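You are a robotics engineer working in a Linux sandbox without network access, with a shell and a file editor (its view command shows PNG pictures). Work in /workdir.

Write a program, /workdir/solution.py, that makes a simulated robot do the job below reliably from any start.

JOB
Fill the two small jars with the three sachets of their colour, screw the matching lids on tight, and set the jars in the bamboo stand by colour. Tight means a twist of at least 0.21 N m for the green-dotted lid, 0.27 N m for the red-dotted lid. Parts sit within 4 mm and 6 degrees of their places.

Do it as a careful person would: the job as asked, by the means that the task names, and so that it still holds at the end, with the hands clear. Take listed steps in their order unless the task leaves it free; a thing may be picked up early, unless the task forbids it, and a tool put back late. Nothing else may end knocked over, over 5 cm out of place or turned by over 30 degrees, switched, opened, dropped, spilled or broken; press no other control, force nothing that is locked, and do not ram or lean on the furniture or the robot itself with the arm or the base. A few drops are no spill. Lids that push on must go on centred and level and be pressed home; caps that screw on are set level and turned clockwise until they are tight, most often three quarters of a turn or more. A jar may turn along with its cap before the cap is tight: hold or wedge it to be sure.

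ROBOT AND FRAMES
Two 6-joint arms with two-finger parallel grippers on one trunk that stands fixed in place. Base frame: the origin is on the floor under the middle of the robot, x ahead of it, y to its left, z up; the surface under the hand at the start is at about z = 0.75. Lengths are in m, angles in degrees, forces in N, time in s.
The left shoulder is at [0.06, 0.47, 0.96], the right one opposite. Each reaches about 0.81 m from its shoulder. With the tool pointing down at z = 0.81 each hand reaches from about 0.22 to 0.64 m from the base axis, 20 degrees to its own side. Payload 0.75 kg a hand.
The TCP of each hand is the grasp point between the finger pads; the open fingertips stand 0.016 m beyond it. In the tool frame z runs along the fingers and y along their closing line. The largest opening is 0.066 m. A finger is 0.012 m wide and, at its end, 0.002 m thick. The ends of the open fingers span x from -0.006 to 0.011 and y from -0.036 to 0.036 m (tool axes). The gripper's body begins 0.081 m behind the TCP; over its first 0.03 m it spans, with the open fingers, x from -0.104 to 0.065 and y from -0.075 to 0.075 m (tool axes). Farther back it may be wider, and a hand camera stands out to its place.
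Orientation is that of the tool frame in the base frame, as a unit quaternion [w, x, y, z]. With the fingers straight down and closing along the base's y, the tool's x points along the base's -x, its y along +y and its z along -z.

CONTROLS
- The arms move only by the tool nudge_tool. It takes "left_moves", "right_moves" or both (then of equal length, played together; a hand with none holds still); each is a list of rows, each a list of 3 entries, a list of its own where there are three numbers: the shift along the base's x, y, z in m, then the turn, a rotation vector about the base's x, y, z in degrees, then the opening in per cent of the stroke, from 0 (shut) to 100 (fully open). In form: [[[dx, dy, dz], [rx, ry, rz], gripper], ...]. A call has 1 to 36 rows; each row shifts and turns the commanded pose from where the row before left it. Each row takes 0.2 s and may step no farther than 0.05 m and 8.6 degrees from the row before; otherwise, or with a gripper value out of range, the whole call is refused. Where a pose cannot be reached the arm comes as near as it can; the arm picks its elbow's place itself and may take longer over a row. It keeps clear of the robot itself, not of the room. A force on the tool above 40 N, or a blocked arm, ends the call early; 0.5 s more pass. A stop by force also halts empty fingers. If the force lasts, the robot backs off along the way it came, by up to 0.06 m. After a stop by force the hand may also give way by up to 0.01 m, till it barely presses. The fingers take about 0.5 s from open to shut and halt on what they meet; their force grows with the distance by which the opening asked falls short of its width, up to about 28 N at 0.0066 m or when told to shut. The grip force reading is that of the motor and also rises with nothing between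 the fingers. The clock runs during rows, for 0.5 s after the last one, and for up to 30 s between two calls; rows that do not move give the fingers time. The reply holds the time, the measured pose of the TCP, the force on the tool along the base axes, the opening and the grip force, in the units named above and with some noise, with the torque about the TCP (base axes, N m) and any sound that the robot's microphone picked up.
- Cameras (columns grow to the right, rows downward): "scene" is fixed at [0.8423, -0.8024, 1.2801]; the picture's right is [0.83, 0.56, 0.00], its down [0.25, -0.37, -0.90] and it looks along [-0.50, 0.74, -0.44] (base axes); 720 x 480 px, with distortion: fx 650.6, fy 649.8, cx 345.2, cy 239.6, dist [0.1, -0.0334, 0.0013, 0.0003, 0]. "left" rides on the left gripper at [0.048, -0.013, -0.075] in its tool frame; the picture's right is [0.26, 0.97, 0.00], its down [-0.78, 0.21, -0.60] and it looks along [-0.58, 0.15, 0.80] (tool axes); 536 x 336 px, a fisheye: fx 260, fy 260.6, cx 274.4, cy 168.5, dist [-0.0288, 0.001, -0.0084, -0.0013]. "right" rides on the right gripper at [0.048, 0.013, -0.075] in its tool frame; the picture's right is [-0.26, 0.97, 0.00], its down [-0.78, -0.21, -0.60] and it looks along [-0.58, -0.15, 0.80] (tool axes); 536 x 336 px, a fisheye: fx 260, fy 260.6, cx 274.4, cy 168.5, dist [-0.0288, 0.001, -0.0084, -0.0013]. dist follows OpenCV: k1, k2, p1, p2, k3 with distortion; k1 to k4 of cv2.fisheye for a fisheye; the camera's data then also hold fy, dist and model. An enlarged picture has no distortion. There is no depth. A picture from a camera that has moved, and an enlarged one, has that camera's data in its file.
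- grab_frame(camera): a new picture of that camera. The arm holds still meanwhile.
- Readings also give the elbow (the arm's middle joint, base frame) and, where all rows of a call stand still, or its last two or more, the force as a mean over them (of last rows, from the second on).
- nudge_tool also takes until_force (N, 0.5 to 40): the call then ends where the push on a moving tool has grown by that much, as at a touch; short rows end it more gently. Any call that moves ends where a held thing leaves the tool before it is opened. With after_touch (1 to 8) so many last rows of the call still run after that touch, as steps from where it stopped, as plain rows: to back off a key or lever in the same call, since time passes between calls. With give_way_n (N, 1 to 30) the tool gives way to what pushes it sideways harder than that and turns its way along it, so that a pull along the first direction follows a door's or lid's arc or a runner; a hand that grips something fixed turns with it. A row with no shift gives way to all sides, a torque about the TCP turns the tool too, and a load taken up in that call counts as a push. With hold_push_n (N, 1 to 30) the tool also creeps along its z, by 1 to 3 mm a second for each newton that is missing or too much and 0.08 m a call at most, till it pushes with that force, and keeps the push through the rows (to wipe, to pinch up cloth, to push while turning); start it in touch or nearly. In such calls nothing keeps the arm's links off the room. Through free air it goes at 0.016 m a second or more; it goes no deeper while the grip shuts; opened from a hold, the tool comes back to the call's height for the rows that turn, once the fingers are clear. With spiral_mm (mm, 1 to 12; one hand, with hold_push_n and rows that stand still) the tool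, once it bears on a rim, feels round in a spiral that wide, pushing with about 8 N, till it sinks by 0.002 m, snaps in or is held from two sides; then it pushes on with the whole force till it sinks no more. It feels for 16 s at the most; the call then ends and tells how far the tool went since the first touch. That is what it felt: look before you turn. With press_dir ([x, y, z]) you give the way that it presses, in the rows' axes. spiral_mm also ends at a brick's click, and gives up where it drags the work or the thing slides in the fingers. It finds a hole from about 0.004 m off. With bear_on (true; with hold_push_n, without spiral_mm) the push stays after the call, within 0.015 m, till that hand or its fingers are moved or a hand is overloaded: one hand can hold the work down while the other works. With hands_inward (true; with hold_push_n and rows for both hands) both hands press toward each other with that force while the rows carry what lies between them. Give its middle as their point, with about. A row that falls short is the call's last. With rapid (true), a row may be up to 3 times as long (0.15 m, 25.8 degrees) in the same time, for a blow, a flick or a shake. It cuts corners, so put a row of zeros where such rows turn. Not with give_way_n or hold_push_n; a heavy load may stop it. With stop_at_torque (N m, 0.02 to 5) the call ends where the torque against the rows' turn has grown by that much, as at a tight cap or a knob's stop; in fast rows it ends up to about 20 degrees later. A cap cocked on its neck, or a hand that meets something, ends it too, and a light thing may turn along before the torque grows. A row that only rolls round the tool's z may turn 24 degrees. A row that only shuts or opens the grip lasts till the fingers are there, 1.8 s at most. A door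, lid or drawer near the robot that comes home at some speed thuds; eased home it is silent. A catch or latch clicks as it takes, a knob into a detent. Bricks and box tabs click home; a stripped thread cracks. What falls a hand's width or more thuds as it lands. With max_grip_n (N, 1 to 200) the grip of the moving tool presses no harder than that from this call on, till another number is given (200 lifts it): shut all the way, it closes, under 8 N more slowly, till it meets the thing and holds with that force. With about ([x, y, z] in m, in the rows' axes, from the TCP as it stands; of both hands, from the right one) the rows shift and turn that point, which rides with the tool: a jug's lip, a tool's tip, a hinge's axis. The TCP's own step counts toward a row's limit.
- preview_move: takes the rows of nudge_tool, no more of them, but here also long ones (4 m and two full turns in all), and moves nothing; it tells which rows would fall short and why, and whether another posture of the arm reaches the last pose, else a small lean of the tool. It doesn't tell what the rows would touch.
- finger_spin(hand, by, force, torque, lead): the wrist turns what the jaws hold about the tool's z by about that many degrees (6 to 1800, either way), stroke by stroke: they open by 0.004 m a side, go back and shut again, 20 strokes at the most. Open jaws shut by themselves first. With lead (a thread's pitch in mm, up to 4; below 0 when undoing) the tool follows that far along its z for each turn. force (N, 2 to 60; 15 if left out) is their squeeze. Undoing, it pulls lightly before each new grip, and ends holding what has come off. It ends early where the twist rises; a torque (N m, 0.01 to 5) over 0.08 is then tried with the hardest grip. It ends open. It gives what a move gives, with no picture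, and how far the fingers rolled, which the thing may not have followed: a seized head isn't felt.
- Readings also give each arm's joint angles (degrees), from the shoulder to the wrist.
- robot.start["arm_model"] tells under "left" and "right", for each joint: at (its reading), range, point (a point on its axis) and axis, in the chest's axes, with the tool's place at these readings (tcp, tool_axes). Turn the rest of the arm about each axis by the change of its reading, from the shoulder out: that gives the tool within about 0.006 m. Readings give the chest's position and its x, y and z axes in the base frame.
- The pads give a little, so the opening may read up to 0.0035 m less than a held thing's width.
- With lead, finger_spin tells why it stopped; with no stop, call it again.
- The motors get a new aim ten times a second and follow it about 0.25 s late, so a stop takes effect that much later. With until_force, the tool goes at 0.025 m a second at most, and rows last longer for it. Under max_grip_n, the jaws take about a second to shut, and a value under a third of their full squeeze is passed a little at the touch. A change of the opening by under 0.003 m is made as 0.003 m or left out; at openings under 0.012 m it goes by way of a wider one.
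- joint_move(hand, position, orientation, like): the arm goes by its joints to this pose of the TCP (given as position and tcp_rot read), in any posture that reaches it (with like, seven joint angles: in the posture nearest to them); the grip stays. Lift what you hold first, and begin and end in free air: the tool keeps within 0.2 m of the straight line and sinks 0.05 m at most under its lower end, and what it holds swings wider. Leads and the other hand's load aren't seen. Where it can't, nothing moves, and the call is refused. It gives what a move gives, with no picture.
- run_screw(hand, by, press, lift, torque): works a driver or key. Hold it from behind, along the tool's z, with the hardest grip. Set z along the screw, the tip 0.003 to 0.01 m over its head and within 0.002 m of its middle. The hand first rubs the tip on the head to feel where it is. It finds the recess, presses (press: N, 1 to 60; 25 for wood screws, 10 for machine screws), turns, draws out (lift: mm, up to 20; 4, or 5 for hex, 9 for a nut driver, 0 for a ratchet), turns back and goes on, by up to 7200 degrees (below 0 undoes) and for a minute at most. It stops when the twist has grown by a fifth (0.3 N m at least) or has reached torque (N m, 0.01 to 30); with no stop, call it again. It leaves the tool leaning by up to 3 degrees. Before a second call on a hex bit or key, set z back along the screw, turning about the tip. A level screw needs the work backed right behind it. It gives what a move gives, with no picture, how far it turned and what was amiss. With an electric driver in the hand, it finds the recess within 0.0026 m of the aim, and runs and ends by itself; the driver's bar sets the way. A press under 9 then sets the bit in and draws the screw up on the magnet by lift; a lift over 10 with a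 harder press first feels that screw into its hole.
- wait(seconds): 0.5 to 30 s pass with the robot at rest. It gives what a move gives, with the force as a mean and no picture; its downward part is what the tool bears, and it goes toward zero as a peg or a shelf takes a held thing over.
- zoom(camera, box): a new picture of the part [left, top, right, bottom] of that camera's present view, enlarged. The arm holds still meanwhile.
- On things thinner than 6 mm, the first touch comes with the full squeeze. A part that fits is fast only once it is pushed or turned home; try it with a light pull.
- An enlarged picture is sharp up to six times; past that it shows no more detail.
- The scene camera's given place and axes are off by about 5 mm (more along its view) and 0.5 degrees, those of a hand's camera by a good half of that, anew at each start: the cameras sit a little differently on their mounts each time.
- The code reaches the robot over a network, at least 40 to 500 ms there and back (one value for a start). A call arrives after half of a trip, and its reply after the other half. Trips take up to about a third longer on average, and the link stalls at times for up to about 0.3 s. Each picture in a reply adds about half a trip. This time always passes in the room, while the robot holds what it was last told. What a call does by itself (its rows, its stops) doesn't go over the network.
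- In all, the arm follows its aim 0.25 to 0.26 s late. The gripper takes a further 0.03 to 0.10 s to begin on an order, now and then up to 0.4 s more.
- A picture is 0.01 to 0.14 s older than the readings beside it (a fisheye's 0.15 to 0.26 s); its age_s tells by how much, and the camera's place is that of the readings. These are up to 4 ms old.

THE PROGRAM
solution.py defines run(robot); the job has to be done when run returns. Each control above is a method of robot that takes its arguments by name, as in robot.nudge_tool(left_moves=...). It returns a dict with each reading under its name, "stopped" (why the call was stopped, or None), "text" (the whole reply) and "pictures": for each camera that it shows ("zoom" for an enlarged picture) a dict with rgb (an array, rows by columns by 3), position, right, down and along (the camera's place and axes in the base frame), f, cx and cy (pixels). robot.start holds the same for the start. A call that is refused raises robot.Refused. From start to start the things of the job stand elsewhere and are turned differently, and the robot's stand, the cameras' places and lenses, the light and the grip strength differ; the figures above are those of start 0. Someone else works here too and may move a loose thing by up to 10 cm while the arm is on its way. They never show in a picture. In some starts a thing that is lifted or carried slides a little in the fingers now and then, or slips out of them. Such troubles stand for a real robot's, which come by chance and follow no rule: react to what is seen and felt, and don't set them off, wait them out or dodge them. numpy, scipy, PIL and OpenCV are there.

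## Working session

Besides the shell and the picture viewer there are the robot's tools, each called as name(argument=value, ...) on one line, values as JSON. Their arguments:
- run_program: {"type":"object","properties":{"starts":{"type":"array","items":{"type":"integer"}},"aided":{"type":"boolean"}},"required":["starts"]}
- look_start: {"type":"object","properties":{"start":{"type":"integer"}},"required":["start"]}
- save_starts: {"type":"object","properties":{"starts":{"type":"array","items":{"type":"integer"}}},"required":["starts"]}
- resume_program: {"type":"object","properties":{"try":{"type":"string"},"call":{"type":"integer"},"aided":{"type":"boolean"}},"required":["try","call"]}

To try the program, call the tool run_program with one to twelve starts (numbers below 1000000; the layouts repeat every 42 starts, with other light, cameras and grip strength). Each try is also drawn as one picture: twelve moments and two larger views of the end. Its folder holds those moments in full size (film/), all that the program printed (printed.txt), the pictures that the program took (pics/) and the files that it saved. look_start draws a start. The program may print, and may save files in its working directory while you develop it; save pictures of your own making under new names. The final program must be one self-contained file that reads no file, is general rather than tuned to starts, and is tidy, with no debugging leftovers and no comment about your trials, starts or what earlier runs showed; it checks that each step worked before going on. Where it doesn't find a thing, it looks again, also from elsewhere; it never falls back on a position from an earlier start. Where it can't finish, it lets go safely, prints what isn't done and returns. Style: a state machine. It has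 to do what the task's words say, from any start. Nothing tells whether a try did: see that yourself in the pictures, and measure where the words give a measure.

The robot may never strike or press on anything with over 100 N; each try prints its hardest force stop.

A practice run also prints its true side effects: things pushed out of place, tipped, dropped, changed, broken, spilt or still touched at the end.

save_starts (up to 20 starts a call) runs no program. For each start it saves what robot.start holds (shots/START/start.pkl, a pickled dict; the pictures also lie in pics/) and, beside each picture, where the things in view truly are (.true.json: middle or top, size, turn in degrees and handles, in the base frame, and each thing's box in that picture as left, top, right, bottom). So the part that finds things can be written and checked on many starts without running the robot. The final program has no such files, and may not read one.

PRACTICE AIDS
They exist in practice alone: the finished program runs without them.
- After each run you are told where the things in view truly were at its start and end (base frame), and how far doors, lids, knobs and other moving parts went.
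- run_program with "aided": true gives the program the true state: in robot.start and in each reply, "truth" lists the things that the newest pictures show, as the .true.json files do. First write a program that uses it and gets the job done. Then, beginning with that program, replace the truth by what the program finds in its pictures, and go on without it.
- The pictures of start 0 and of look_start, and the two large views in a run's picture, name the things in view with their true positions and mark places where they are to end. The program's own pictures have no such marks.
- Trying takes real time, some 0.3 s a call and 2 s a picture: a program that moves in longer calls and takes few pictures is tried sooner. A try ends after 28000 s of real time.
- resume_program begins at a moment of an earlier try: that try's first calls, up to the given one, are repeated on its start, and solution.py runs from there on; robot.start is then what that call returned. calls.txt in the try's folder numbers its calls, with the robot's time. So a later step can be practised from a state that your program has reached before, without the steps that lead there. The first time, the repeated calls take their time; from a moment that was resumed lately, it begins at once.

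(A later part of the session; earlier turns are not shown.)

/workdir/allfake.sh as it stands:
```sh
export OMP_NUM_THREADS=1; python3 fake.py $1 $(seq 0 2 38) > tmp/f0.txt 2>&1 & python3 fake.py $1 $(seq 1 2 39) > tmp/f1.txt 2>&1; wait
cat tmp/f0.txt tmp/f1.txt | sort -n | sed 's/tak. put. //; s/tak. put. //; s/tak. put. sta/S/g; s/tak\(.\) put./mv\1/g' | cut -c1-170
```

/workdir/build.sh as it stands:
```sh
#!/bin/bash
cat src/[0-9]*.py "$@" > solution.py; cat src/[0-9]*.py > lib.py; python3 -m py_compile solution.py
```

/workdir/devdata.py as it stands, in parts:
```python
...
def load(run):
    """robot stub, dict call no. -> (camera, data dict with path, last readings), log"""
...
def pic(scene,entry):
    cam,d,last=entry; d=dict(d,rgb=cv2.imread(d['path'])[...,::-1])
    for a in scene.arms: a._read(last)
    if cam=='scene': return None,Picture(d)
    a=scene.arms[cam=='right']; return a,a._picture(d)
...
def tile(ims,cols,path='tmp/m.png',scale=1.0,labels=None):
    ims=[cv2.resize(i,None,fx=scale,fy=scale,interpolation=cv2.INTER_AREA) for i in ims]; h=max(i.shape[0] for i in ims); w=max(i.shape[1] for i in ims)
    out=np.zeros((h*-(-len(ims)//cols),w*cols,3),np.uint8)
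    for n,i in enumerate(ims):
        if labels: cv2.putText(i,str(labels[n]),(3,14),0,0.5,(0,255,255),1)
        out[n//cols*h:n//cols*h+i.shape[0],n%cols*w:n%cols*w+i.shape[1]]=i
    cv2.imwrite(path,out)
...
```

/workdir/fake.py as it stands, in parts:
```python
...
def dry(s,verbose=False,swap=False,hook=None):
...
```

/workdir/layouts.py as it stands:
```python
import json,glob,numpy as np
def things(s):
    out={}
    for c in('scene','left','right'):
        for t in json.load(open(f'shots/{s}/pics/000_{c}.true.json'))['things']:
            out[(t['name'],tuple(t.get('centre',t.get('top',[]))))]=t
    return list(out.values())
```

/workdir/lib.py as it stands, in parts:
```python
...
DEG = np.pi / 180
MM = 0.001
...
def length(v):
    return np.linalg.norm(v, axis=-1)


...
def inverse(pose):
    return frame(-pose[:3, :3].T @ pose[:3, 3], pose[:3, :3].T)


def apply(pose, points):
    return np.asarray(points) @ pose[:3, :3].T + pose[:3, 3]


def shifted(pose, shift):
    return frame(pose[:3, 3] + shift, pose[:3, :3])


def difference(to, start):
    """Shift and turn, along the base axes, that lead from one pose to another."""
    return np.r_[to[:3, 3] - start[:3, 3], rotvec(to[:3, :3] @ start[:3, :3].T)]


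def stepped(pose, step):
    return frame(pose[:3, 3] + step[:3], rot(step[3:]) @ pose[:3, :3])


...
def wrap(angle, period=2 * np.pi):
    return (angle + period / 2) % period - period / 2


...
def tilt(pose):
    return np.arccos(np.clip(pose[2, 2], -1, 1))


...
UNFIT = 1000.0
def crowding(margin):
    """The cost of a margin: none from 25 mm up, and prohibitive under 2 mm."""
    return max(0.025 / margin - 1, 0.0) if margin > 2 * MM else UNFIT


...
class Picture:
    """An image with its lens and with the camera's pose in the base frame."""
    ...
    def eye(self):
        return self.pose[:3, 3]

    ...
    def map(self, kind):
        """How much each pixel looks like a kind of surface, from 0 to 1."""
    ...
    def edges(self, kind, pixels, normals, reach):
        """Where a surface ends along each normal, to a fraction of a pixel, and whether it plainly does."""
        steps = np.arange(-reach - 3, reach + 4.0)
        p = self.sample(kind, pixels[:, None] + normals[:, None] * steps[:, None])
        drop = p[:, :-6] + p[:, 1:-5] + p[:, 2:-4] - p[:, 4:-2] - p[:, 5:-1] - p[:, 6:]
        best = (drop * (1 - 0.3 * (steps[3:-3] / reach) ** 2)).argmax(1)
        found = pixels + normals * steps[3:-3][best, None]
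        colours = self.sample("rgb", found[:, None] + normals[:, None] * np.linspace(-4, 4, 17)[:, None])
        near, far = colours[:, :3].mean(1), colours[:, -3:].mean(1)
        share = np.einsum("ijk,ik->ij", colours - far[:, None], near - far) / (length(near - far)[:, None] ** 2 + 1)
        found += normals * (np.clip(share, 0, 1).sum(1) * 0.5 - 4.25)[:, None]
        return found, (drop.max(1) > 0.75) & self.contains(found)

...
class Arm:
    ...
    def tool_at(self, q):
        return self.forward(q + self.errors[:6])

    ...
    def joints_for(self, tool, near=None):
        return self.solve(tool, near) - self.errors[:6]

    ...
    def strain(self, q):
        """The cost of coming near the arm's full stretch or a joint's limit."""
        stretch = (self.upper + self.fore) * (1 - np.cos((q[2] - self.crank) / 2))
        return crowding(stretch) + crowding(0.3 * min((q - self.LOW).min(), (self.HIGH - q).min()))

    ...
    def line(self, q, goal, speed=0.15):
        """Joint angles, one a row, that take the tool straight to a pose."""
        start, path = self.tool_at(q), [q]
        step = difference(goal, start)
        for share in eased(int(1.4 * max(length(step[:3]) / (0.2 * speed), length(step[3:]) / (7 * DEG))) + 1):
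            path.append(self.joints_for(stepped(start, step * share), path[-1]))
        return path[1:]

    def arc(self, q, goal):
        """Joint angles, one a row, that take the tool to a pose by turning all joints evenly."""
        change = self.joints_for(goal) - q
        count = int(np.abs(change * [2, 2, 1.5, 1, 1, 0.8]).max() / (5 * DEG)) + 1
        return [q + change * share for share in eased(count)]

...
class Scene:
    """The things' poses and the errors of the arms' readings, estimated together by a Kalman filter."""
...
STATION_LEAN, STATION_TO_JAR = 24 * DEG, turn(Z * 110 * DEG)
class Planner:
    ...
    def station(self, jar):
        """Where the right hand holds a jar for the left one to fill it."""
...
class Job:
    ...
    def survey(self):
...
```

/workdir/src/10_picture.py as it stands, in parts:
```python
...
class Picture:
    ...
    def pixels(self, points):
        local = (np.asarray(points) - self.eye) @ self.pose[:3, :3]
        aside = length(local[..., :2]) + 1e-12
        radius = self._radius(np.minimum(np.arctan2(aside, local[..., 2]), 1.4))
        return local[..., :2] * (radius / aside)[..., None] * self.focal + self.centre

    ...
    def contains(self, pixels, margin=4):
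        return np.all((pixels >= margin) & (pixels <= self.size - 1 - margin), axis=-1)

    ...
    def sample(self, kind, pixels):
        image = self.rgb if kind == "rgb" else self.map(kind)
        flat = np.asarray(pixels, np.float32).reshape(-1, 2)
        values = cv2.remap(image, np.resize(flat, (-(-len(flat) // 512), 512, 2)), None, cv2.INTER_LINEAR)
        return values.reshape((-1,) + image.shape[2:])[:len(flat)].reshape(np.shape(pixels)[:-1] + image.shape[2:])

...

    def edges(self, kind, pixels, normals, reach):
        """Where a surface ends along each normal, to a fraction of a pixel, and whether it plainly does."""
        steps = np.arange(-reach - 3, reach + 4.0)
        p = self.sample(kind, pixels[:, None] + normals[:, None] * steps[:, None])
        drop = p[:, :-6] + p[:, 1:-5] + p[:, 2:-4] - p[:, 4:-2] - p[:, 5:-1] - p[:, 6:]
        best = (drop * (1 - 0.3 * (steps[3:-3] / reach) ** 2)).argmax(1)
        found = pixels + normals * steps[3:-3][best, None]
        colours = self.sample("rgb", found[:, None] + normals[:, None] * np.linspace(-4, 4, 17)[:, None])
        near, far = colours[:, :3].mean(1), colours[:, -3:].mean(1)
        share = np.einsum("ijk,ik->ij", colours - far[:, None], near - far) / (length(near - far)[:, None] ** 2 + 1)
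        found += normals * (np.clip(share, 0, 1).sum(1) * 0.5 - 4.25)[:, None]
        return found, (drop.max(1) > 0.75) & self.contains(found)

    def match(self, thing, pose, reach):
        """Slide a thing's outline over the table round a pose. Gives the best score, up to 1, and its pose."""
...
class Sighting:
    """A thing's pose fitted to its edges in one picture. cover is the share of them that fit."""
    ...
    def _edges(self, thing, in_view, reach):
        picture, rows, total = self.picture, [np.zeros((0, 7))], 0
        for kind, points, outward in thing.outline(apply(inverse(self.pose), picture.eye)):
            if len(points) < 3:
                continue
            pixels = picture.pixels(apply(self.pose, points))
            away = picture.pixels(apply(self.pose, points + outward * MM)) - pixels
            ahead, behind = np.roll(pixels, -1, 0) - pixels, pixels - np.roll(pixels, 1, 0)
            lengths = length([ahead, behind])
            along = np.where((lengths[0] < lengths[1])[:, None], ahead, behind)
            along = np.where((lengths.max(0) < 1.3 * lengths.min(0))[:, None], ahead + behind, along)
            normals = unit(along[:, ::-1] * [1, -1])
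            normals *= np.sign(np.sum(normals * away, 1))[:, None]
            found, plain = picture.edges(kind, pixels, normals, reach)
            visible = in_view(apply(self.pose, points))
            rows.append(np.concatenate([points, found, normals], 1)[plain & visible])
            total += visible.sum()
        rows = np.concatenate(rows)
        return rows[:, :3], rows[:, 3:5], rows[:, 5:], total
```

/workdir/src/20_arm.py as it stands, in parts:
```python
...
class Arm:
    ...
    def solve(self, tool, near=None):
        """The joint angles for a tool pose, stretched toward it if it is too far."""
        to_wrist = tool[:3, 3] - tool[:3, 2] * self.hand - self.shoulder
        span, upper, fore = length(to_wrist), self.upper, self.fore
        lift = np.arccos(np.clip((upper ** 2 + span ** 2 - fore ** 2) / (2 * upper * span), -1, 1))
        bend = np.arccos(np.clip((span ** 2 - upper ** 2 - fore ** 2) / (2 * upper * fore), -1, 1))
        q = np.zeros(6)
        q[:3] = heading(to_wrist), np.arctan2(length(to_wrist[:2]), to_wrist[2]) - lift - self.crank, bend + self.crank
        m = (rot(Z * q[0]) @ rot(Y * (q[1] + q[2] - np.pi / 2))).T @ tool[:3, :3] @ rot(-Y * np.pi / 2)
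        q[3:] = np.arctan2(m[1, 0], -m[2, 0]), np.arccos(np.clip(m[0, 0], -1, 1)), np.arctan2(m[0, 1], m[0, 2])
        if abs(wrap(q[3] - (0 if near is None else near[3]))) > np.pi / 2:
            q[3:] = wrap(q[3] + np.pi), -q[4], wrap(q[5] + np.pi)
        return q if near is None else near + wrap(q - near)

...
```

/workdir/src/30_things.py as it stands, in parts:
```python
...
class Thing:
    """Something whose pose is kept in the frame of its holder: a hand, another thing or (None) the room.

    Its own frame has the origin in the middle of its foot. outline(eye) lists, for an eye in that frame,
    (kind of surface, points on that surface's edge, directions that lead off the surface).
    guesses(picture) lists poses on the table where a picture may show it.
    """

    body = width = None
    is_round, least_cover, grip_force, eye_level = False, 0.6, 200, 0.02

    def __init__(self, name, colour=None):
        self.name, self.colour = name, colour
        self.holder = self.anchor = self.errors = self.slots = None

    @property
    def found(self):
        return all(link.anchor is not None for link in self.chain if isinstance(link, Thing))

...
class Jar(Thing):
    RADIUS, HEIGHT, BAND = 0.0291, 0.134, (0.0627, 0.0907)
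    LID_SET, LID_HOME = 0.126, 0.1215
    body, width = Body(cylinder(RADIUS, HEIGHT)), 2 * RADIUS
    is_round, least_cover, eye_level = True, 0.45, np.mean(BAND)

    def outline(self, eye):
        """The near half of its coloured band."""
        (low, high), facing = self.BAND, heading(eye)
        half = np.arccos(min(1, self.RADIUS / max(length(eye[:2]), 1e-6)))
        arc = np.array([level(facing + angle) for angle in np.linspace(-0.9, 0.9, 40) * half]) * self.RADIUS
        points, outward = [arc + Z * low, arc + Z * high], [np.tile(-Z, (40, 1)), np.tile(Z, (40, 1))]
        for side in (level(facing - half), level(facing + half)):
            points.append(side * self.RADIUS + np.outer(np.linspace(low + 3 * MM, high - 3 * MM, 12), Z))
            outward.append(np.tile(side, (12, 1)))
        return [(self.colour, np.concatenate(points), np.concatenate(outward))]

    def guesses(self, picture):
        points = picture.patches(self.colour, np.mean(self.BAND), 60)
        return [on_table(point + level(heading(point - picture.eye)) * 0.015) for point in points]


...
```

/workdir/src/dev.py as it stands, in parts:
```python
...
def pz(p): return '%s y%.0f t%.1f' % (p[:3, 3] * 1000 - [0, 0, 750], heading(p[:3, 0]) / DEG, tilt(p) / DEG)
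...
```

View /workdir/tmp/m.png

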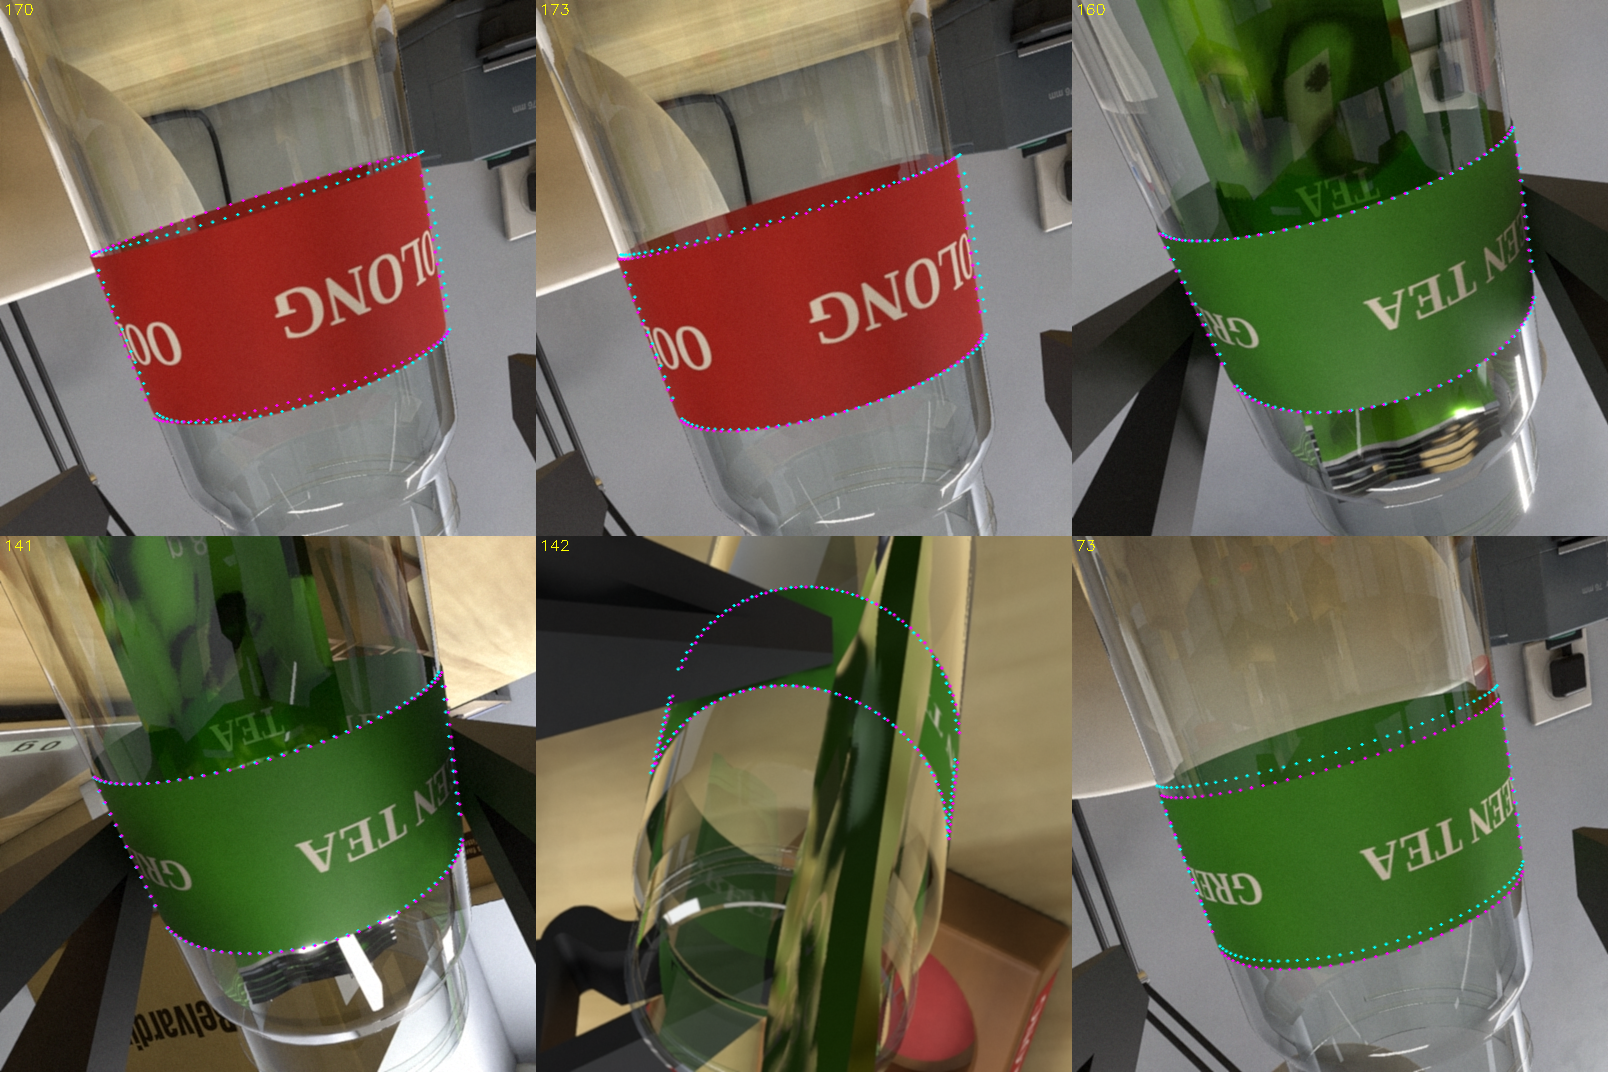

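```bash
cd /workdir && python3 - <<'E'
import re
def sub(f,a,b,n=1):
    s=open(f).read(); assert s.count(a)>=1,(f,a); open(f,'w').write(s.replace(a,b))
sub('src/20_arm.py','''        if abs(wrap(q[3] - (0 if near is None else near[3]))) > np.pi / 2:
            q[3:] = wrap(q[3] + np.pi), -q[4], wrap(q[5] + np.pi)
''','''        if np.abs(wrap(q - (0 if near is None else near)))[[3, 5]] @ (2, 1) > 1.5 * np.pi:
            q[3:] = wrap(q[3] + np.pi), -q[4], wrap(q[5] + np.pi)
''')
sub('src/10_picture.py','''    def edges(self, kind, pixels, normals, reach):
        """Where a surface ends along each normal, to a fraction of a pixel, and whether it plainly does."""
        steps = np.arange(-reach - 3, reach + 4.0)
        p = self.sample(kind, pixels[:, None] + normals[:, None] * steps[:, None])
''','''    def edges(self, kind, pixels, normals, reach, is_even):
        """Where a surface ends along each normal, to a fraction of a pixel, and whether it plainly does.

        An even surface also ends where its shade changes.
        """
        steps = np.arange(-reach - 3, reach + 4.0)
        lines = pixels[:, None] + normals[:, None] * steps[:, None]
        p = self.sample(kind, lines)
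        if is_even:
            shades = np.log(self.sample("rgb", lines) + 20)
            p = p * np.clip(1.2 - length(shades - shades[:, :3].mean(1, keepdims=True)) / 0.3, 0, 1)
''')
sub('src/10_picture.py','picture.edges(kind, pixels, normals, reach)','picture.edges(kind, pixels, normals, reach, thing.is_even)')
sub('src/30_things.py','''    is_round, least_cover, grip_force, eye_level = False, 0.6, 200, 0.02
''','''    is_round = is_even = False
    least_cover, grip_force, eye_level = 0.6, 200, 0.02
''')
sub('src/30_things.py','''    is_round, least_cover, eye_level = True, 0.45, np.mean(BAND)
''','''    is_round, is_even, least_cover, eye_level = True, True, 0.45, np.mean(BAND)
''')
E
./build.sh src/dev.py
cat > an41.py <<'E'
# compare jar sightings with / without the even test, on the stored expectation
import sys
from devdata import *
run='runs/'+sys.argv[1]; r,pics,log=load(run); sc=Scene(r)
seen={e[0]:e for e in pickle.load(open(run+'/survey.pkl','rb'))['seen']}
for i in sorted(seen):
    _,side,name,before,saw,cam,ok=seen[i]
    if 'jar' not in name: continue
    a,p=pic(sc,pics[i]); p.pose=cam; th=[t for t in sc.things if t.name==name][0]; out='%3d %s %-9s'%(i,side[0],name)
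    view=sc.view(a,p,None)
    for ev in (False,True):
        Jar.is_even=ev; s=Sighting(p,th,p.match(th,before,0.008)[1],lambda x:p.contains(p.pixels(x)))
        d=difference(s.pose,before); mid=apply(s.pose,Z*0.077)-apply(before,Z*0.077)
        out+=' | %.2f %-18s %-12s'%(s.cover,mid*1000,d[3:5]/DEG)
    print(out)
E
python3 an41.py 018_start2
```

```text
  8 r red jar   | 0.81 [-0.7  1.7  1.7]   [ 0.2 -0.6]  | 0.78 [-0.5  1.8  1.3]   [ 0.2 -0.6] 
 11 r green jar | 0.93 [ 2.1 -0.7 -0.9]   [-0.1 -0.7]  | 0.88 [ 3.1 -1.1 -1.8]   [-0.1 -0.5] 
 17 r green jar | 0.65 [1.1 0.8 0.5]      [ 0.2 -0.2]  | 0.62 [1.2 0.8 0.3]      [ 0.2 -0.2] 
 18 r red jar   | 0.82 [0.6 0.2 1.2]      [ 0.2 -0.3]  | 0.76 [1.  0.2 0.7]      [ 0.2 -0.2] 
 24 r green jar | 0.91 [-0.1  0.5  0.5]   [-0.1 -0.2]  | 0.89 [ 0.4  0.2 -0. ]   [-0.  -0.2] 
 25 r red jar   | 0.91 [-0.3  0.6  1.2]   [ 0.1 -0.4]  | 0.88 [-0.1  0.5  0.9]   [ 0.1 -0.4] 
 30 r green jar | 0.88 [0.1 0.2 1.4]      [ 0.  -0.6]  | 0.80 [0.3 0.2 1.1]      [-0.  -0.5] 
 31 r red jar   | 0.82 [ 0.8 -0.1  0.7]   [ 0.2 -0.2]  | 0.79 [1.  0.  0.5]      [ 0.1 -0.2] 
 37 r green jar | 0.63 [-0.2 -0.   0. ]   [ 0.  -0.1]  | 0.62 [ 0.6 -0.1 -0.4]   [ 0.1 -0. ] 
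 38 r red jar   | 0.88 [ 0.8 -0.1 -0.5]   [ 0.2 -0.2]  | 0.86 [ 1.2  0.  -0.8]   [ 0.2 -0.1] 
 44 r green jar | 0.35 [ 2.4 -0.9 -2.4]   [ 0.6 -0.7]  | 0.32 [ 2.2 -0.7 -2.1]   [ 0.4 -0.2] 
 45 r red jar   | 0.81 [0.3 0.4 1.1]      [ 0.  -0.2]  | 0.79 [0.4 0.4 0.8]      [-0.  -0.2] 
 73 r green jar | 0.65 [0.5 0.1 1.8]      [0.3 0.2]    | 0.88 [0.8 0.3 1.9]      [0.2 0.3]   
 79 r green jar | 0.61 [ 0.6 -0.6  0.5]   [-0.1  0.6]  | 0.77 [ 0.7 -0.6  0.4]   [-0.1  0.8] 
 91 r green jar | 0.62 [ 0.1 -0.1  0.5]   [0.6 0.1]    | 0.74 [0.2 0.3 0.6]      [ 0.6 -0.2] 
 92 l green jar | 0.49 [-0.1  0.8  0.5]   [ 0.1 -0.4]  | 0.46 [ 0.3 -0.4 -1.3]   [ 0.4 -0.4] 
115 r green jar | 0.62 [-0.  -0.6 -0.1]   [-0.3  0.3]  | 0.76 [ 0.  -0.5 -0.1]   [-0.2  0.2] 
116 l green jar | 0.49 [ 0.2  0.6 -0.2]   [ 0.4 -0.3]  | 0.48 [ 0.5 -0.5 -1.7]   [ 0.7 -0.3] 
141 r green jar | 0.56 [-0.4 -0.1  0. ]   [-0.1  0.3]  | 0.71 [0.1 0.6 0.5]      [ 0.7 -0.3] 
142 l green jar | 0.53 [0.  0.9 0.7]      [ 0.1 -0.3]  | 0.45 [ 0.3  0.1 -0.6]   [ 0.3 -0.3] 
157 r green jar | 0.58 [-0.3  0.  -0. ]   [0.1 0.2]    | 0.83 [-0.2  0.1  0.1]   [ 0.2 -0. ] 
160 r green jar | 0.50 [-0.2 -0.4 -0.3]   [0.  0.3]    | 0.89 [-0.1 -0.3 -0.1]   [ 0.1 -0.1] 
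167 r green jar | 0.64 [-1.5  0.   0.7]   [-0.1  0.1]  | 0.87 [-1.2  0.1  0.8]   [-0.1  0.1] 
170 r red jar   | 0.42 [ 0.4 -0.6  1.3]   [ 0.8 -5.3]  | 0.91 [ 1.6 -0.4  0.6]   [-0.3 -0. ] 
173 r red jar   | 0.74 [ 1.3 -0.4  0.5]   [-0.3 -0.1]  | 0.89 [ 1.6 -0.3  0.6]   [-0.3 -0.2] 
178 r red jar   | 0.66 [ 0.5 -0.1  0.2]   [-0.1  0.6]  | 0.83 [ 0.6 -0.1  0.4]   [-0.1  0.3] 
190 r red jar   | 0.64 [-0.1  0.   0.2]   [0.2 0.1]    | 0.78 [-0.1  0.1  0.2]   [ 0.1 -0. ] 
191 l red jar   | 0.39 [0.4 0.4 0.7]      [ 0.1 -0.2]  | 0.38 [ 1.  -1.4 -2.1]   [0.1 0.3]   
218 r red jar   | 0.70 [-0.3 -0.   0.5]   [ 0.1 -0.1]  | 0.86 [-0.3  0.1  0.5]   [ 0.1 -0.4] 
219 l red jar   | 0.37 [ 0.1  0.2 -0.6]   [0.1 1.1]    | 0.33 [ 0.3 -0.4 -1.6]   [-0.1 -0.5] 
250 r red jar   | 0.57 [-0.4 -0.   0.5]   [ 0.2 -0.2]  | 0.82 [-0.4  0.1  0.6]   [ 0.3 -0.4] 
251 l red jar   | 0.38 [ 0.1 -0.1 -1. ]   [-0.6  0.1]  | 0.34 [ 0.8 -2.6 -5. ]   [ 0.2 -0.1] 
268 r red jar   | 0.56 [-0.4 -0.   0.5]   [ 0.3 -0.2]  | 0.83 [-0.4  0.1  0.6]   [ 0.4 -0.4] 
270 r red jar   | 0.56 [-0.4 -0.1  0.3]   [ 0.4 -0.1]  | 0.85 [-0.3  0.1  0.4]   [ 0.4 -0.2] 
275 r red jar   | 0.54 [-0.5 -1.9  0.2]   [-0.2 -0. ]  | 0.93 [-0.4 -1.6  0.3]   [-0.1  0.1] 
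280 l red jar   | 0.62 [-1.8  3.7 -0. ]   [-0.   0.1]  | 0.95 [-1.8  3.4  0.2]   [-0.2  0.1] 
285 l red jar   | 0.59 [ 0.1  0.9 -0.2]   [0.  0.5]    | 0.88 [0.2 0.6 0.2]      [-0.4  0.2] 
295 r red jar   | 0.63 [0.6 0.  0.4]      [-0.   0.3]  | 0.59 [-1.5  0.4 -4.7]   [-0.4  0.1] 
344 l red jar   | 0.62 [ 1.6  0.7 -0. ]   [-0.   0.6]  | 0.87 [1.7 0.3 0.5]      [-0.6  0.2] 
348 l red jar   | 0.63 [-0.1 -0.4  0.2]   [ 0.  -0.4]  | 0.95 [-0.1 -0.7  0.4]   [-0.1 -0.3] 
353 r green jar | 0.64 [ 0.5 -1.2 -0.1]   [0.4 0.4]    | 0.90 [ 0.8 -1.2  0. ]   [0.3 0.2]   
359 r green jar | 0.49 [ 0.2 -0.6  0.1]   [0.  0.3]    | 0.84 [ 0.4 -0.6  0.3]   [ 0.1 -0. ] 
361 r green jar | 0.51 [ 0.2 -0.4  0.3]   [ 0.1 -0. ]  | 0.87 [ 0.3 -0.4  0.5]   [ 0.  -0.3] 
363 r green jar | 0.51 [-0.3 -0.2  0.6]   [ 0.5 -0. ]  | 0.83 [-0.3  0.3  1.2]   [1.4 0.1]   
368 r green jar | 0.64 [-0.8 -0.8  0.6]   [-0.2 -0.2]  | 0.91 [-0.8 -0.6  0.8]   [ 0.  -0.2] 
373 l green jar | 0.62 [2.6 0.7 0.5]      [ 0.1 -0.1]  | 0.94 [2.7 0.5 0.6]      [-0.1 -0.2] 
380 l green jar | 0.52 [0.4 0.  0. ]      [-0.1 -0.3]  | 0.87 [ 0.6 -0.2  0.4]   [-0.5 -0.6] 
390 r green jar | 0.72 [-0.2 -0.6  0.5]   [ 0.2 -0.1]  | 0.72 [-0.2 -0.6  0.3]   [ 0.2 -0.1] 
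437 l green jar | 0.52 [0.9 1.1 0.2]      [ 0.1 -0.1]  | 0.86 [1.1 0.9 0.5]      [-0.3 -0.4] 
441 l green jar | 0.61 [-0.1  0.5  0.1]   [-0.1  0. ]  | 0.96 [0.  0.3 0.2]      [-0.1 -0.1] 
448 r green jar | 0.65 [ 0.2 -0.2 -0. ]   [-0.5 -0.3]  | 0.93 [0.1 0.1 0.1]      [-0.2 -0.3] 
455 r green jar | 0.62 [ 0.1  0.1 -0.2]   [-0.2 -0. ]  | 0.81 [ 0.1  0.3 -0. ]   [0. 0.]     
456 r green jar | 0.60 [0.4 0.2 0.1]      [0.2 0.1]    | 0.82 [0.2 0.5 0.4]      [0.7 0.1]   
458 r green jar | 0.58 [-0.3 -0.3  0.1]   [0.1 0.5]    | 0.88 [ 0.  -0.2  0.5]   [0.2 0. ]   
464 l green jar | 0.64 [-1.2  1.6  1.1]   [-0.3 -0.6]  | 0.77 [-0.6  0.9  0.7]   [-0.1 -0.6] 
478 r green jar | 0.61 [ 0.5 -0.4 -0.9]   [ 0.  -0.2]  | 0.94 [ 0.6 -0.3 -0.9]   [ 0.  -0.2] 
485 r red jar   | 0.58 [-1.2 -0.8 -0.3]   [-0.3 -0.2]  | 0.90 [-1.2 -0.6 -0.1]   [-0.2 -0.1] 
496 r red jar   | 0.54 [ 0.  -0.5  0.1]   [0.3 0. ]    | 0.83 [ 0.1 -0.4  0.2]   [ 0.3 -0.1] 
498 r red jar   | 0.55 [ 0.  -0.4  0.4]   [0.2 0. ]    | 0.82 [ 0.  -0.3  0.5]   [ 0.3 -0.2] 
500 r red jar   | 0.55 [-0.1 -0.2  0. ]   [-0.2  0.1]  | 0.84 [-0.1 -0.1  0.1]   [-0.2 -0. ] 
505 l red jar   | 0.59 [-0.5  0.7  0.5]   [-0.2 -0.2]  | 0.57 [ 0.  -0.1 -0.3]   [-0.1 -0.1] 
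515 r red jar   | 0.62 [ 0.1 -0.5 -1.5]   [-0.2  0.2]  | 0.88 [ 0.4 -0.3 -1.2]   [ 0.1 -0.1] 
```

```bash
cd /workdir && OMP_NUM_THREADS=1 python3 fake.py - 6 12
```

```text
6 done takG putG takR putR steR takG putG steG takR putR staR takG putG staG cpu 26 slowest 5.8 sim 634 {'box': (4, 'take_jar', 'left')}
12 TROUBLE present_jar the right arm has no free way
12 FAIL takG cpu 1 slowest 0.3 sim 62 {}
```

```bash
cd /workdir && cat > edit.py <<'E'
def sub(f,a,b,n=1):
    f='src/'+[x for x in __import__('os').listdir('src') if x.startswith(f)][0]
    s=open(f).read(); assert s.count(a)==n,(f,s.count(a),a); open(f,'w').write(s.replace(a,b))
E
python3 - <<'E'
from edit import sub
sub('10','''    def edges(self, kind, pixels, normals, reach, is_even):
        """Where a surface ends along each normal, to a fraction of a pixel, and whether it plainly does.

        An even surface also ends where its shade changes.
        """
        steps = np.arange(-reach - 3, reach + 4.0)
        lines = pixels[:, None] + normals[:, None] * steps[:, None]
        p = self.sample(kind, lines)
        if is_even:
            shades = np.log(self.sample("rgb", lines) + 20)
            p = p * np.clip(1.2 - length(shades - shades[:, :3].mean(1, keepdims=True)) / 0.3, 0, 1)
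''','''    def edges(self, kind, pixels, normals, reach):
        """Where a surface ends along each normal, to a fraction of a pixel, and whether it plainly does."""
        steps = np.arange(-reach - 3, reach + 4.0)
        p = self.sample(kind, pixels[:, None] + normals[:, None] * steps[:, None])
''')
sub('10','picture.edges(kind, pixels, normals, reach, thing.is_even)','picture.edges(kind, pixels, normals, reach)')
sub('30','''    is_round = is_even = False
    least_cover, grip_force, eye_level = 0.6, 200, 0.02
''','''    is_round, least_cover, grip_force, eye_level = False, 0.6, 200, 0.02
''')
sub('30','''    is_round, is_even, least_cover, eye_level = True, True, 0.45, np.mean(BAND)
''','''    is_round, least_cover, eye_level = True, 0.45, np.mean(BAND)
''')
sub('30','''"""The near half of its coloured band."""''','''"""The near half of its coloured band. From low down the far half shows behind the lower edge."""''')
sub('30','''        points, outward = [arc + Z * low, arc + Z * high], [np.tile(-Z, (40, 1)), np.tile(Z, (40, 1))]
''','''        rims = [(high, Z)] + [(low, -Z)] * bool(eye[2] > low + 4 * MM)
        points, outward = [arc + Z * height for height, _ in rims], [np.tile(way, (40, 1)) for _, way in rims]
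''')
E
./build.sh src/dev.py; sed -i 's/for ev in (False,True)/for ev in (False,)/' an41.py; python3 an41.py 018_start2 | paste - - | cut -c1-140;  OMP_NUM_THREADS=1 python3 fake.py v 12
```

```text
  8 r red jar   | 0.81 [-0.7  1.7  1.7]   [ 0.2 -0.6] 	 11 r green jar | 0.93 [ 2.1 -0.7 -0.9]   [-0.1 -0.7] 
 17 r green jar | 0.65 [1.1 0.8 0.5]      [ 0.2 -0.2] 	 18 r red jar   | 0.82 [0.6 0.2 1.2]      [ 0.2 -0.3] 
 24 r green jar | 0.91 [-0.1  0.5  0.5]   [-0.1 -0.2] 	 25 r red jar   | 0.91 [-0.3  0.6  1.2]   [ 0.1 -0.4] 
 30 r green jar | 0.88 [0.1 0.2 1.4]      [ 0.  -0.6] 	 31 r red jar   | 0.82 [ 0.8 -0.1  0.7]   [ 0.2 -0.2] 
 37 r green jar | 0.63 [-0.2 -0.   0. ]   [ 0.  -0.1] 	 38 r red jar   | 0.88 [ 0.8 -0.1 -0.5]   [ 0.2 -0.2] 
 44 r green jar | 0.35 [ 2.4 -0.9 -2.4]   [ 0.6 -0.7] 	 45 r red jar   | 0.81 [0.3 0.4 1.1]      [ 0.  -0.2] 
 73 r green jar | 0.89 [0.4 0.1 1.7]      [0.3 0.1]   	 79 r green jar | 0.81 [ 0.6 -0.6  0.4]   [0.  0.5]   
 91 r green jar | 0.84 [ 0.1 -0.1  0.4]   [0.3 0. ]   	 92 l green jar | 0.49 [-0.1  0.8  0.5]   [ 0.1 -0.4] 
115 r green jar | 0.80 [ 0.  -0.6 -0.1]   [-0.4  0.4] 	116 l green jar | 0.49 [ 0.2  0.6 -0.2]   [ 0.4 -0.3] 
141 r green jar | 0.73 [-0.4 -0.2  0. ]   [0.  0.1]   	142 l green jar | 0.53 [0.  0.9 0.7]      [ 0.1 -0.3] 
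157 r green jar | 0.73 [-0.4 -0.1  0. ]   [ 0.4 -0.1] 	160 r green jar | 0.61 [-0.2 -0.4 -0.2]   [ 0.2 -0.1] 
167 r green jar | 0.67 [-1.5  0.   0.7]   [-0.  -0.1] 	170 r red jar   | 0.91 [ 1.1 -0.5  0.5]   [-0.2 -0.3] 
173 r red jar   | 0.92 [ 1.1 -0.4  0.4]   [-0.2 -0.2] 	178 r red jar   | 0.86 [ 0.4 -0.1  0.4]   [-0.2 -0.1] 
190 r red jar   | 0.88 [-0.1  0.   0.3]   [ 0.6 -0. ] 	191 l red jar   | 0.39 [0.4 0.4 0.7]      [ 0.1 -0.2] 
218 r red jar   | 0.89 [-0.3 -0.   0.5]   [ 0.5 -0.3] 	219 l red jar   | 0.37 [ 0.1  0.2 -0.6]   [0.1 1.1]   
250 r red jar   | 0.69 [-0.4 -0.   0.6]   [ 0.6 -0.4] 	251 l red jar   | 0.38 [ 0.1 -0.1 -1. ]   [-0.6  0.1] 
268 r red jar   | 0.67 [-0.4 -0.   0.6]   [ 0.7 -0.3] 	270 r red jar   | 0.59 [-0.4 -0.2  0.3]   [ 0.9 -0.1] 
275 r red jar   | 0.64 [-0.5 -1.9  0.2]   [-0.   0.1] 	280 l red jar   | 0.73 [-1.8  3.7  0. ]   [-0.2  0.1] 
285 l red jar   | 0.78 [ 0.1  0.9 -0.2]   [0.1 0.6]   	295 r red jar   | 0.63 [0.6 0.  0.4]      [-0.   0.3] 
344 l red jar   | 0.88 [1.6 0.6 0. ]      [-0.1  0.6] 	348 l red jar   | 0.78 [-0.1 -0.4  0.2]   [ 0.  -0.3] 
353 r green jar | 0.72 [ 0.5 -1.2 -0.1]   [0.4 0.2]   	359 r green jar | 0.61 [ 0.2 -0.6  0.2]   [ 0.2 -0.2] 
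361 r green jar | 0.61 [ 0.2 -0.4  0.4]   [ 0.2 -0.3] 	363 r green jar | 0.58 [-0.3 -0.2  0.6]   [ 0.9 -0. ] 
368 r green jar | 0.69 [-0.8 -0.9  0.7]   [-0.  -0.1] 	373 l green jar | 0.70 [2.5 0.7 0.5]      [-0.2 -0.3] 
380 l green jar | 0.62 [0.4 0.  0. ]      [ 0.  -0.4] 	390 r green jar | 0.72 [-0.2 -0.6  0.5]   [ 0.2 -0.1] 
437 l green jar | 0.66 [0.9 1.1 0.2]      [0.1 0.1]   	441 l green jar | 0.70 [-0.1  0.5  0.1]   [-0.3 -0.2] 
448 r green jar | 0.66 [ 0.2 -0.4 -0. ]   [-0.  -0.2] 	455 r green jar | 0.61 [ 0.1  0.1 -0.1]   [0.1 0.3]   
456 r green jar | 0.58 [0.4 0.2 0.1]      [0.1 0.4]   	458 r green jar | 0.58 [-0.3 -0.4  0.1]   [0.5 0.4]   
464 l green jar | 0.64 [-1.2  1.6  1.1]   [-0.3 -0.6] 	478 r green jar | 0.62 [ 0.3 -0.6 -1. ]   [ 0.2 -0.4] 
485 r red jar   | 0.70 [-1.2 -0.8 -0.2]   [-0.1 -0.1] 	496 r red jar   | 0.70 [ 0.1 -0.4  0.1]   [0.1 0.3]   
498 r red jar   | 0.70 [-0.  -0.5  0.3]   [0.3 0. ]   	500 r red jar   | 0.59 [-0.1 -0.2  0.1]   [0.  0.1]   
505 l red jar   | 0.59 [-0.5  0.7  0.5]   [-0.2 -0.2] 	515 r red jar   | 0.69 [-0.  -0.6 -1.5]   [-0.1 -0. ] 
      not shown right red-dotted lid 0.04
      not shown right green jar 0.0
      not shown left stand 0.07
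survey None 0.3s None L [-43.  36.  57.  -4.  97. -23.] R [ 45. -22. 120.   0.  82.   0.]
choose_step green jar 0.1s [ 511. -402.    0.] y-91 L [-43.  36.  57.  -4.  97. -23.] R [ 45. -22. 120.   0.  82.   0.]
take_jar green jar 0.2s [ 511. -402.   25.] y9 L [-45. -22. 120.   0.  82.   0.] R [  9.  32. 140.   0. -76.   0.]
choose_step green jar 0.0s [ 511. -402.   25.] y9 L [-45. -22. 120.   0.  82.   0.] R [  9.  32. 140.   0. -76.   0.]
12 TROUBLE present_jar the right arm has no free way
12 FAIL takG cpu 1 slowest 0.3 sim 62 {}
```

```bash
cd /workdir && cat > an42.py <<'E'
import sys, lib
from devdata import *
run='runs/018_start2'; r,pics,log=load(run); sc=Scene(r)
seen={e[0]:e for e in pickle.load(open(run+'/survey.pkl','rb'))['seen']}
MODE={}
def edges(self, kind, pixels, normals, reach):
    steps = np.arange(-reach - 3, reach + 4.0)
    lines = pixels[:, None] + normals[:, None] * steps[:, None]
    p = self.sample(kind, lines)
    if MODE['even']:
        shades = np.log(self.sample("rgb", lines) + 20)
        p = p * np.clip(1.2 - length(shades - shades[:, :3].mean(1, keepdims=True)) / 0.3, 0, 1)
    drop = p[:, :-6] + p[:, 1:-5] + p[:, 2:-4] - p[:, 4:-2] - p[:, 5:-1] - p[:, 6:]
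    best = (drop * (1 - 0.3 * (steps[3:-3] / reach) ** 2)).argmax(1)
    found = pixels + normals * steps[3:-3][best, None]
    colours = self.sample("rgb", found[:, None] + normals[:, None] * np.linspace(-4, 4, 17)[:, None])
    near, far = colours[:, :3].mean(1), colours[:, -3:].mean(1)
    share = np.einsum("ijk,ik->ij", colours - far[:, None], near - far) / (length(near - far)[:, None] ** 2 + 1)
    found += normals * (np.clip(share, 0, 1).sum(1) * 0.5 - 4.25)[:, None]
    return found, (drop.max(1) > 0.75) & self.contains(found)
Picture.edges=edges
old=Jar.outline
Jar.outline=lambda s,eye: old(s,np.r_[eye[:2],1.0] if MODE['low'] else eye)
for ep in ([79,91,115,141,157,160],[178,190,218,250,268,270],[359,361,363],[455,456,458],[496,498,500]):
  for i in ep:
    _,side,name,before,saw,cam,ok=seen[i]
    a,p=pic(sc,pics[i]); p.pose=cam; th=[t for t in sc.things if t.name==name][0]; out='%3d'%i
    tool=cam@inverse(a.mount)
    for ev,low in ((0,0),(1,1),(1,0)):
        MODE.update(even=ev,low=low); s=Sighting(p,th,before,lambda x:p.contains(p.pixels(x)))
        h=inverse(tool)@s.pose; 
        out+=' | %.2f %-18s %-12s'%(s.cover,apply(h,Z*0.134)*1000,h[1:3,2]/DEG)
    print(out)
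  print()
E
python3 an42.py
```

```text
 79 | 0.81 [-50.9  -1.4   1.9] [ 0.3 -6.4]  | 0.76 [-50.9  -1.4   2.2] [ 0.3 -6.1]  | 0.83 [-50.8  -1.2   2. ] [ 0.4 -6.2] 
 91 | 0.84 [-51.   -1.4   1.9] [ 0.3 -6.5]  | 0.74 [-51.3  -1.3   1.8] [ 0.4 -6.8]  | 0.86 [-51.   -1.2   1.8] [ 0.4 -6.6] 
115 | 0.80 [-51.   -1.6   1.9] [ 0.1 -6.4]  | 0.76 [-51.1  -1.4   1.8] [ 0.3 -6.7]  | 0.80 [-51.1  -1.4   1.8] [ 0.3 -6.7] 
141 | 0.73 [-50.8  -1.4   1.4] [ 0.3 -6.9]  | 0.71 [-51.6  -1.4   1.4] [ 0.4 -7.6]  | 0.83 [-51.   -1.4   1.4] [ 0.3 -7. ] 
157 | 0.73 [-50.9  -1.4   1.2] [ 0.2 -7.2]  | 0.80 [-51.2  -1.4   1.5] [ 0.3 -7.1]  | 0.83 [-51.2  -0.9   1.3] [ 0.7 -7.3] 
160 | 0.61 [-50.8  -1.6   1.4] [ 0.1 -6.8]  | 0.89 [-50.9  -1.5   1.6] [ 0.2 -6.7]  | 0.91 [-50.8  -1.5   1.7] [ 0.2 -6.6] 

178 | 0.86 [-43.2  -0.8   1.2] [ 0.7 -6.5]  | 0.83 [-43.3  -1.1   1.7] [ 0.5 -6.2]  | 0.86 [-43.3  -0.8   1.2] [ 0.8 -6.6] 
190 | 0.88 [-43.2  -1.3   1.3] [ 0.3 -6.4]  | 0.78 [-43.2  -1.1   1.8] [ 0.4 -6. ]  | 0.81 [-43.2  -1.    1.5] [ 0.5 -6.3] 
218 | 0.89 [-43.2  -1.3   1.1] [ 0.3 -6.6]  | 0.86 [-43.2  -1.    1.5] [ 0.5 -6.4]  | 0.84 [-43.2  -1.    1.4] [ 0.5 -6.4] 
250 | 0.66 [-43.2  -1.2   0.9] [ 0.4 -6.8]  | 0.84 [-43.2  -1.    1.3] [ 0.5 -6.6]  | 0.81 [-43.3  -0.9   1.1] [ 0.6 -6.7] 
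268 | 0.67 [-43.2  -1.3   0.8] [ 0.3 -6.9]  | 0.83 [-43.3  -1.    1.2] [ 0.5 -6.7]  | 0.80 [-43.2  -1.1   1.1] [ 0.5 -6.8] 
270 | 0.59 [-43.2  -1.1   0.4] [ 0.4 -7.3]  | 0.86 [-43.4  -1.    1. ] [ 0.6 -6.9]  | 0.80 [-43.4  -1.5   1.1] [ 0.1 -6.9] 

359 | 0.62 [-50.6  -1.2   1.4] [ 0.4 -6.4]  | 0.85 [-50.7  -1.2   1.8] [ 0.5 -6.2]  | 0.88 [-50.6  -1.3   1.8] [ 0.3 -6.1] 
361 | 0.61 [-50.6  -1.2   1.7] [ 0.4 -6.2]  | 0.87 [-50.7  -1.1   1.8] [ 0.5 -6.1]  | 0.88 [-50.6  -0.9   1.9] [ 0.7 -5.9] 
363 | 0.58 [-50.8  -0.9   1.4] [ 0.7 -6.6]  | 0.83 [-51.5  -1.    1.3] [ 0.7 -7.2]  | 0.75 [-51.9  -1.4   1.3] [ 0.4 -7.5] 

455 | 0.58 [-42.8  -1.5   3.4] [ 0.3 -6. ]  | 0.83 [-43.   -1.3   3.4] [ 0.5 -6.1]  | 0.77 [-43.8  -2.2   3.2] [-0.1 -7. ] 
456 | 0.55 [-42.9  -1.6   3.3] [ 0.2 -6.2]  | 0.81 [-43.3  -1.1   3.2] [ 0.7 -6.6]  | 0.73 [-43.5  -0.9   3.3] [ 0.9 -6.6] 
458 | 0.58 [-42.8  -1.7   3.1] [ 0.1 -6.2]  | 0.88 [-43.1  -1.4   3.4] [ 0.5 -6.3]  | 0.86 [-43.2  -1.6   3.4] [ 0.3 -6.4] 

496 | 0.70 [-50.   -1.5   2.5] [ 0.1 -6.1]  | 0.83 [-50.1  -1.2   2.3] [ 0.4 -6.3]  | 0.83 [-50.1  -1.5   2.6] [ 0.1 -6.1] 
498 | 0.70 [-49.9  -1.3   2.1] [ 0.3 -6.4]  | 0.82 [-50.1  -1.1   2.3] [ 0.5 -6.4]  | 0.84 [-50.1  -1.6   2.4] [ 0.  -6.3] 
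500 | 0.59 [-49.9  -1.4   2.3] [ 0.2 -6.2]  | 0.84 [-50.   -1.2   2.4] [ 0.4 -6.1]  | 0.77 [-50.1  -2.1   3.5] [-0.3 -5.3] 
```

```bash
cd /workdir && python3 - <<'E'
from edit import sub
sub('30','True, 0.45, np.mean(BAND)','True, 0.38, np.mean(BAND)')
E
./build.sh src/dev.py; cat > an43.py <<'E'
from fake import *
def hook(job,st):
    if st.__name__=='present_jar':
        s=job.plan.station(job.jar); a=job.right; goal=s@STATION_TO_JAR@inverse(job.jar.held)
        print(pz(s),pz(goal),a.joints_for(goal)/DEG)
        for h in (0,0.06,0.12):
            p=a.line(a.joints,shifted(a.pose,Z*h)); p+=a.line(p[-1],shifted(goal,Z*h)); print(np.round(np.array(p)[::2]/DEG))
            p=a.arc(a.joints,shifted(goal,Z*h)); print([round(tilt(a.tool_at(q)@job.jar.held)/DEG) for q in p])
dry(12,hook=hook)
E
python3 an43.py
```

```text
[470. -20.  35.] y-40 [492.   3. 121.] y-126 [ 38.8  42.1  84.  -84.8 -29.6  75.4]
[[  9.  32. 140.   0. -76.   0.]
 [ 11.  30. 139.  -1. -72.  -0.]
 [ 15.  29. 138.  -3. -67.   0.]
 [ 19.  28. 135.  -5. -61.   1.]
 [ 24.  27. 131. -10. -52.   4.]
 [ 28.  28. 123. -18. -43.  11.]
 [ 32.  30. 114. -31. -35.  22.]
 [ 35.  33. 105. -48. -30.  38.]
 [ 37.  37.  96. -65. -28.  55.]
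 [ 38.  40.  88. -79. -29.  69.]]
[2, 4, 7, 9, 11, 13, 15, 17, 18, 20, 21, 22, 23, 23, 24, 24, 24]
[[  9.  28. 141.   0. -72.   0.]
 [  9.  17. 142.   0. -63.   0.]
 [ 11.  16. 141.  -1. -60.   0.]
 [ 15.  16. 139.  -3. -55.   1.]
 [ 19.  15. 136.  -6. -49.   3.]
 [ 24.  16. 131. -12. -41.   7.]
 [ 28.  18. 123. -23. -33.  17.]
 [ 32.  21. 114. -40. -27.  33.]
 [ 35.  26. 104. -62. -25.  54.]
 [ 37.  30.  95. -80. -26.  72.]
 [ 38.  34.  86. -93. -28.  86.]]
[3, 5, 8, 11, 14, 17, 21, 24, 28, 31, 34, 36, 37, 38, 37, 36, 35, 33, 31, 29, 26, 24]
[[   9.   28.  141.    0.  -73.    0.]
 [   9.   17.  142.    0.  -63.    0.]
 [   9.    7.  142.    0.  -53.    0.]
 [  10.    4.  141.   -1.  -48.    0.]
 [  13.    4.  139.   -2.  -44.    1.]
 [  17.    4.  136.   -6.  -39.    3.]
 [  22.    5.  132.  -12.  -33.    8.]
 [  26.    7.  125.  -23.  -26.   19.]
 [  30.   11.  116.  -45.  -21.   39.]
 [  34.   17.  106.  -71.  -21.   65.]
 [  36.   22.   96.  -92.  -24.   86.]
 [  38.   27.   87. -105.  -28.   99.]
 [  39.   31.   79. -112.  -32.  107.]]
[2, 4, 6, 9, 11, 14, 17, 20, 23, 25, 28, 30, 31, 32, 32, 32, 31, 30, 29, 27, 26, 24]
12 TROUBLE present_jar the right arm has no free way
12 FAIL takG cpu 1 slowest 0.3 sim 62 {}
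```

```bash
cd /workdir && python3 - <<'E'
from edit import sub
sub('20','''            path.append(self.joints_for(stepped(start, step * share), path[-1]))
''','''            ahead = self.joints_for(stepped(start, step * share), path[-1])
            path += list(np.linspace(path[-1], ahead, int(np.abs(ahead - path[-1]).max() / (10 * DEG)) + 2)[1:])
''')
sub('50','''            twisted = np.abs(np.diff(path, axis=0)).max() > 13 * DEG or length(path[-1] - arm.joints_for(goal)) > DEG
            yield UNFIT if twisted else max(0, max(map(arm.strain, path)) - max(map(arm.strain, path[[0, -1]])))
''','''            yield 0.01 * len(path) + 50 * (length(path[-1] - arm.joints_for(goal)) > DEG)
            yield max(0, max(map(arm.strain, path)) - strain_at_ends)
''')
sub('50','''        clutter_at_ends = max(map(self.clutter, ends))
''','''        clutter_at_ends = max(map(self.clutter, ends))
        strain_at_ends = min(max(arm.strain(arm.joints), arm.strain(arm.joints_for(goal))), UNFIT / 2)
''')
sub('50','''        yield sum(arm.strain(q) for q in postures) + min(3, crowding(0.08 * abs(postures[0][4])))
''','''        yield sum(arm.strain(q) for q in postures)
        yield min(3, crowding(0.08 * abs(postures[0][4]))) + min(3, max(0, abs(postures[0][3]) / (8 * DEG) - 9))
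''')
E
./build.sh src/dev.py; time ./allfake.sh -
```

```text
bash: ./allfake.sh: Permission denied

real	0m0.001s
user	0m0.001s
sys	0m0.000s
```

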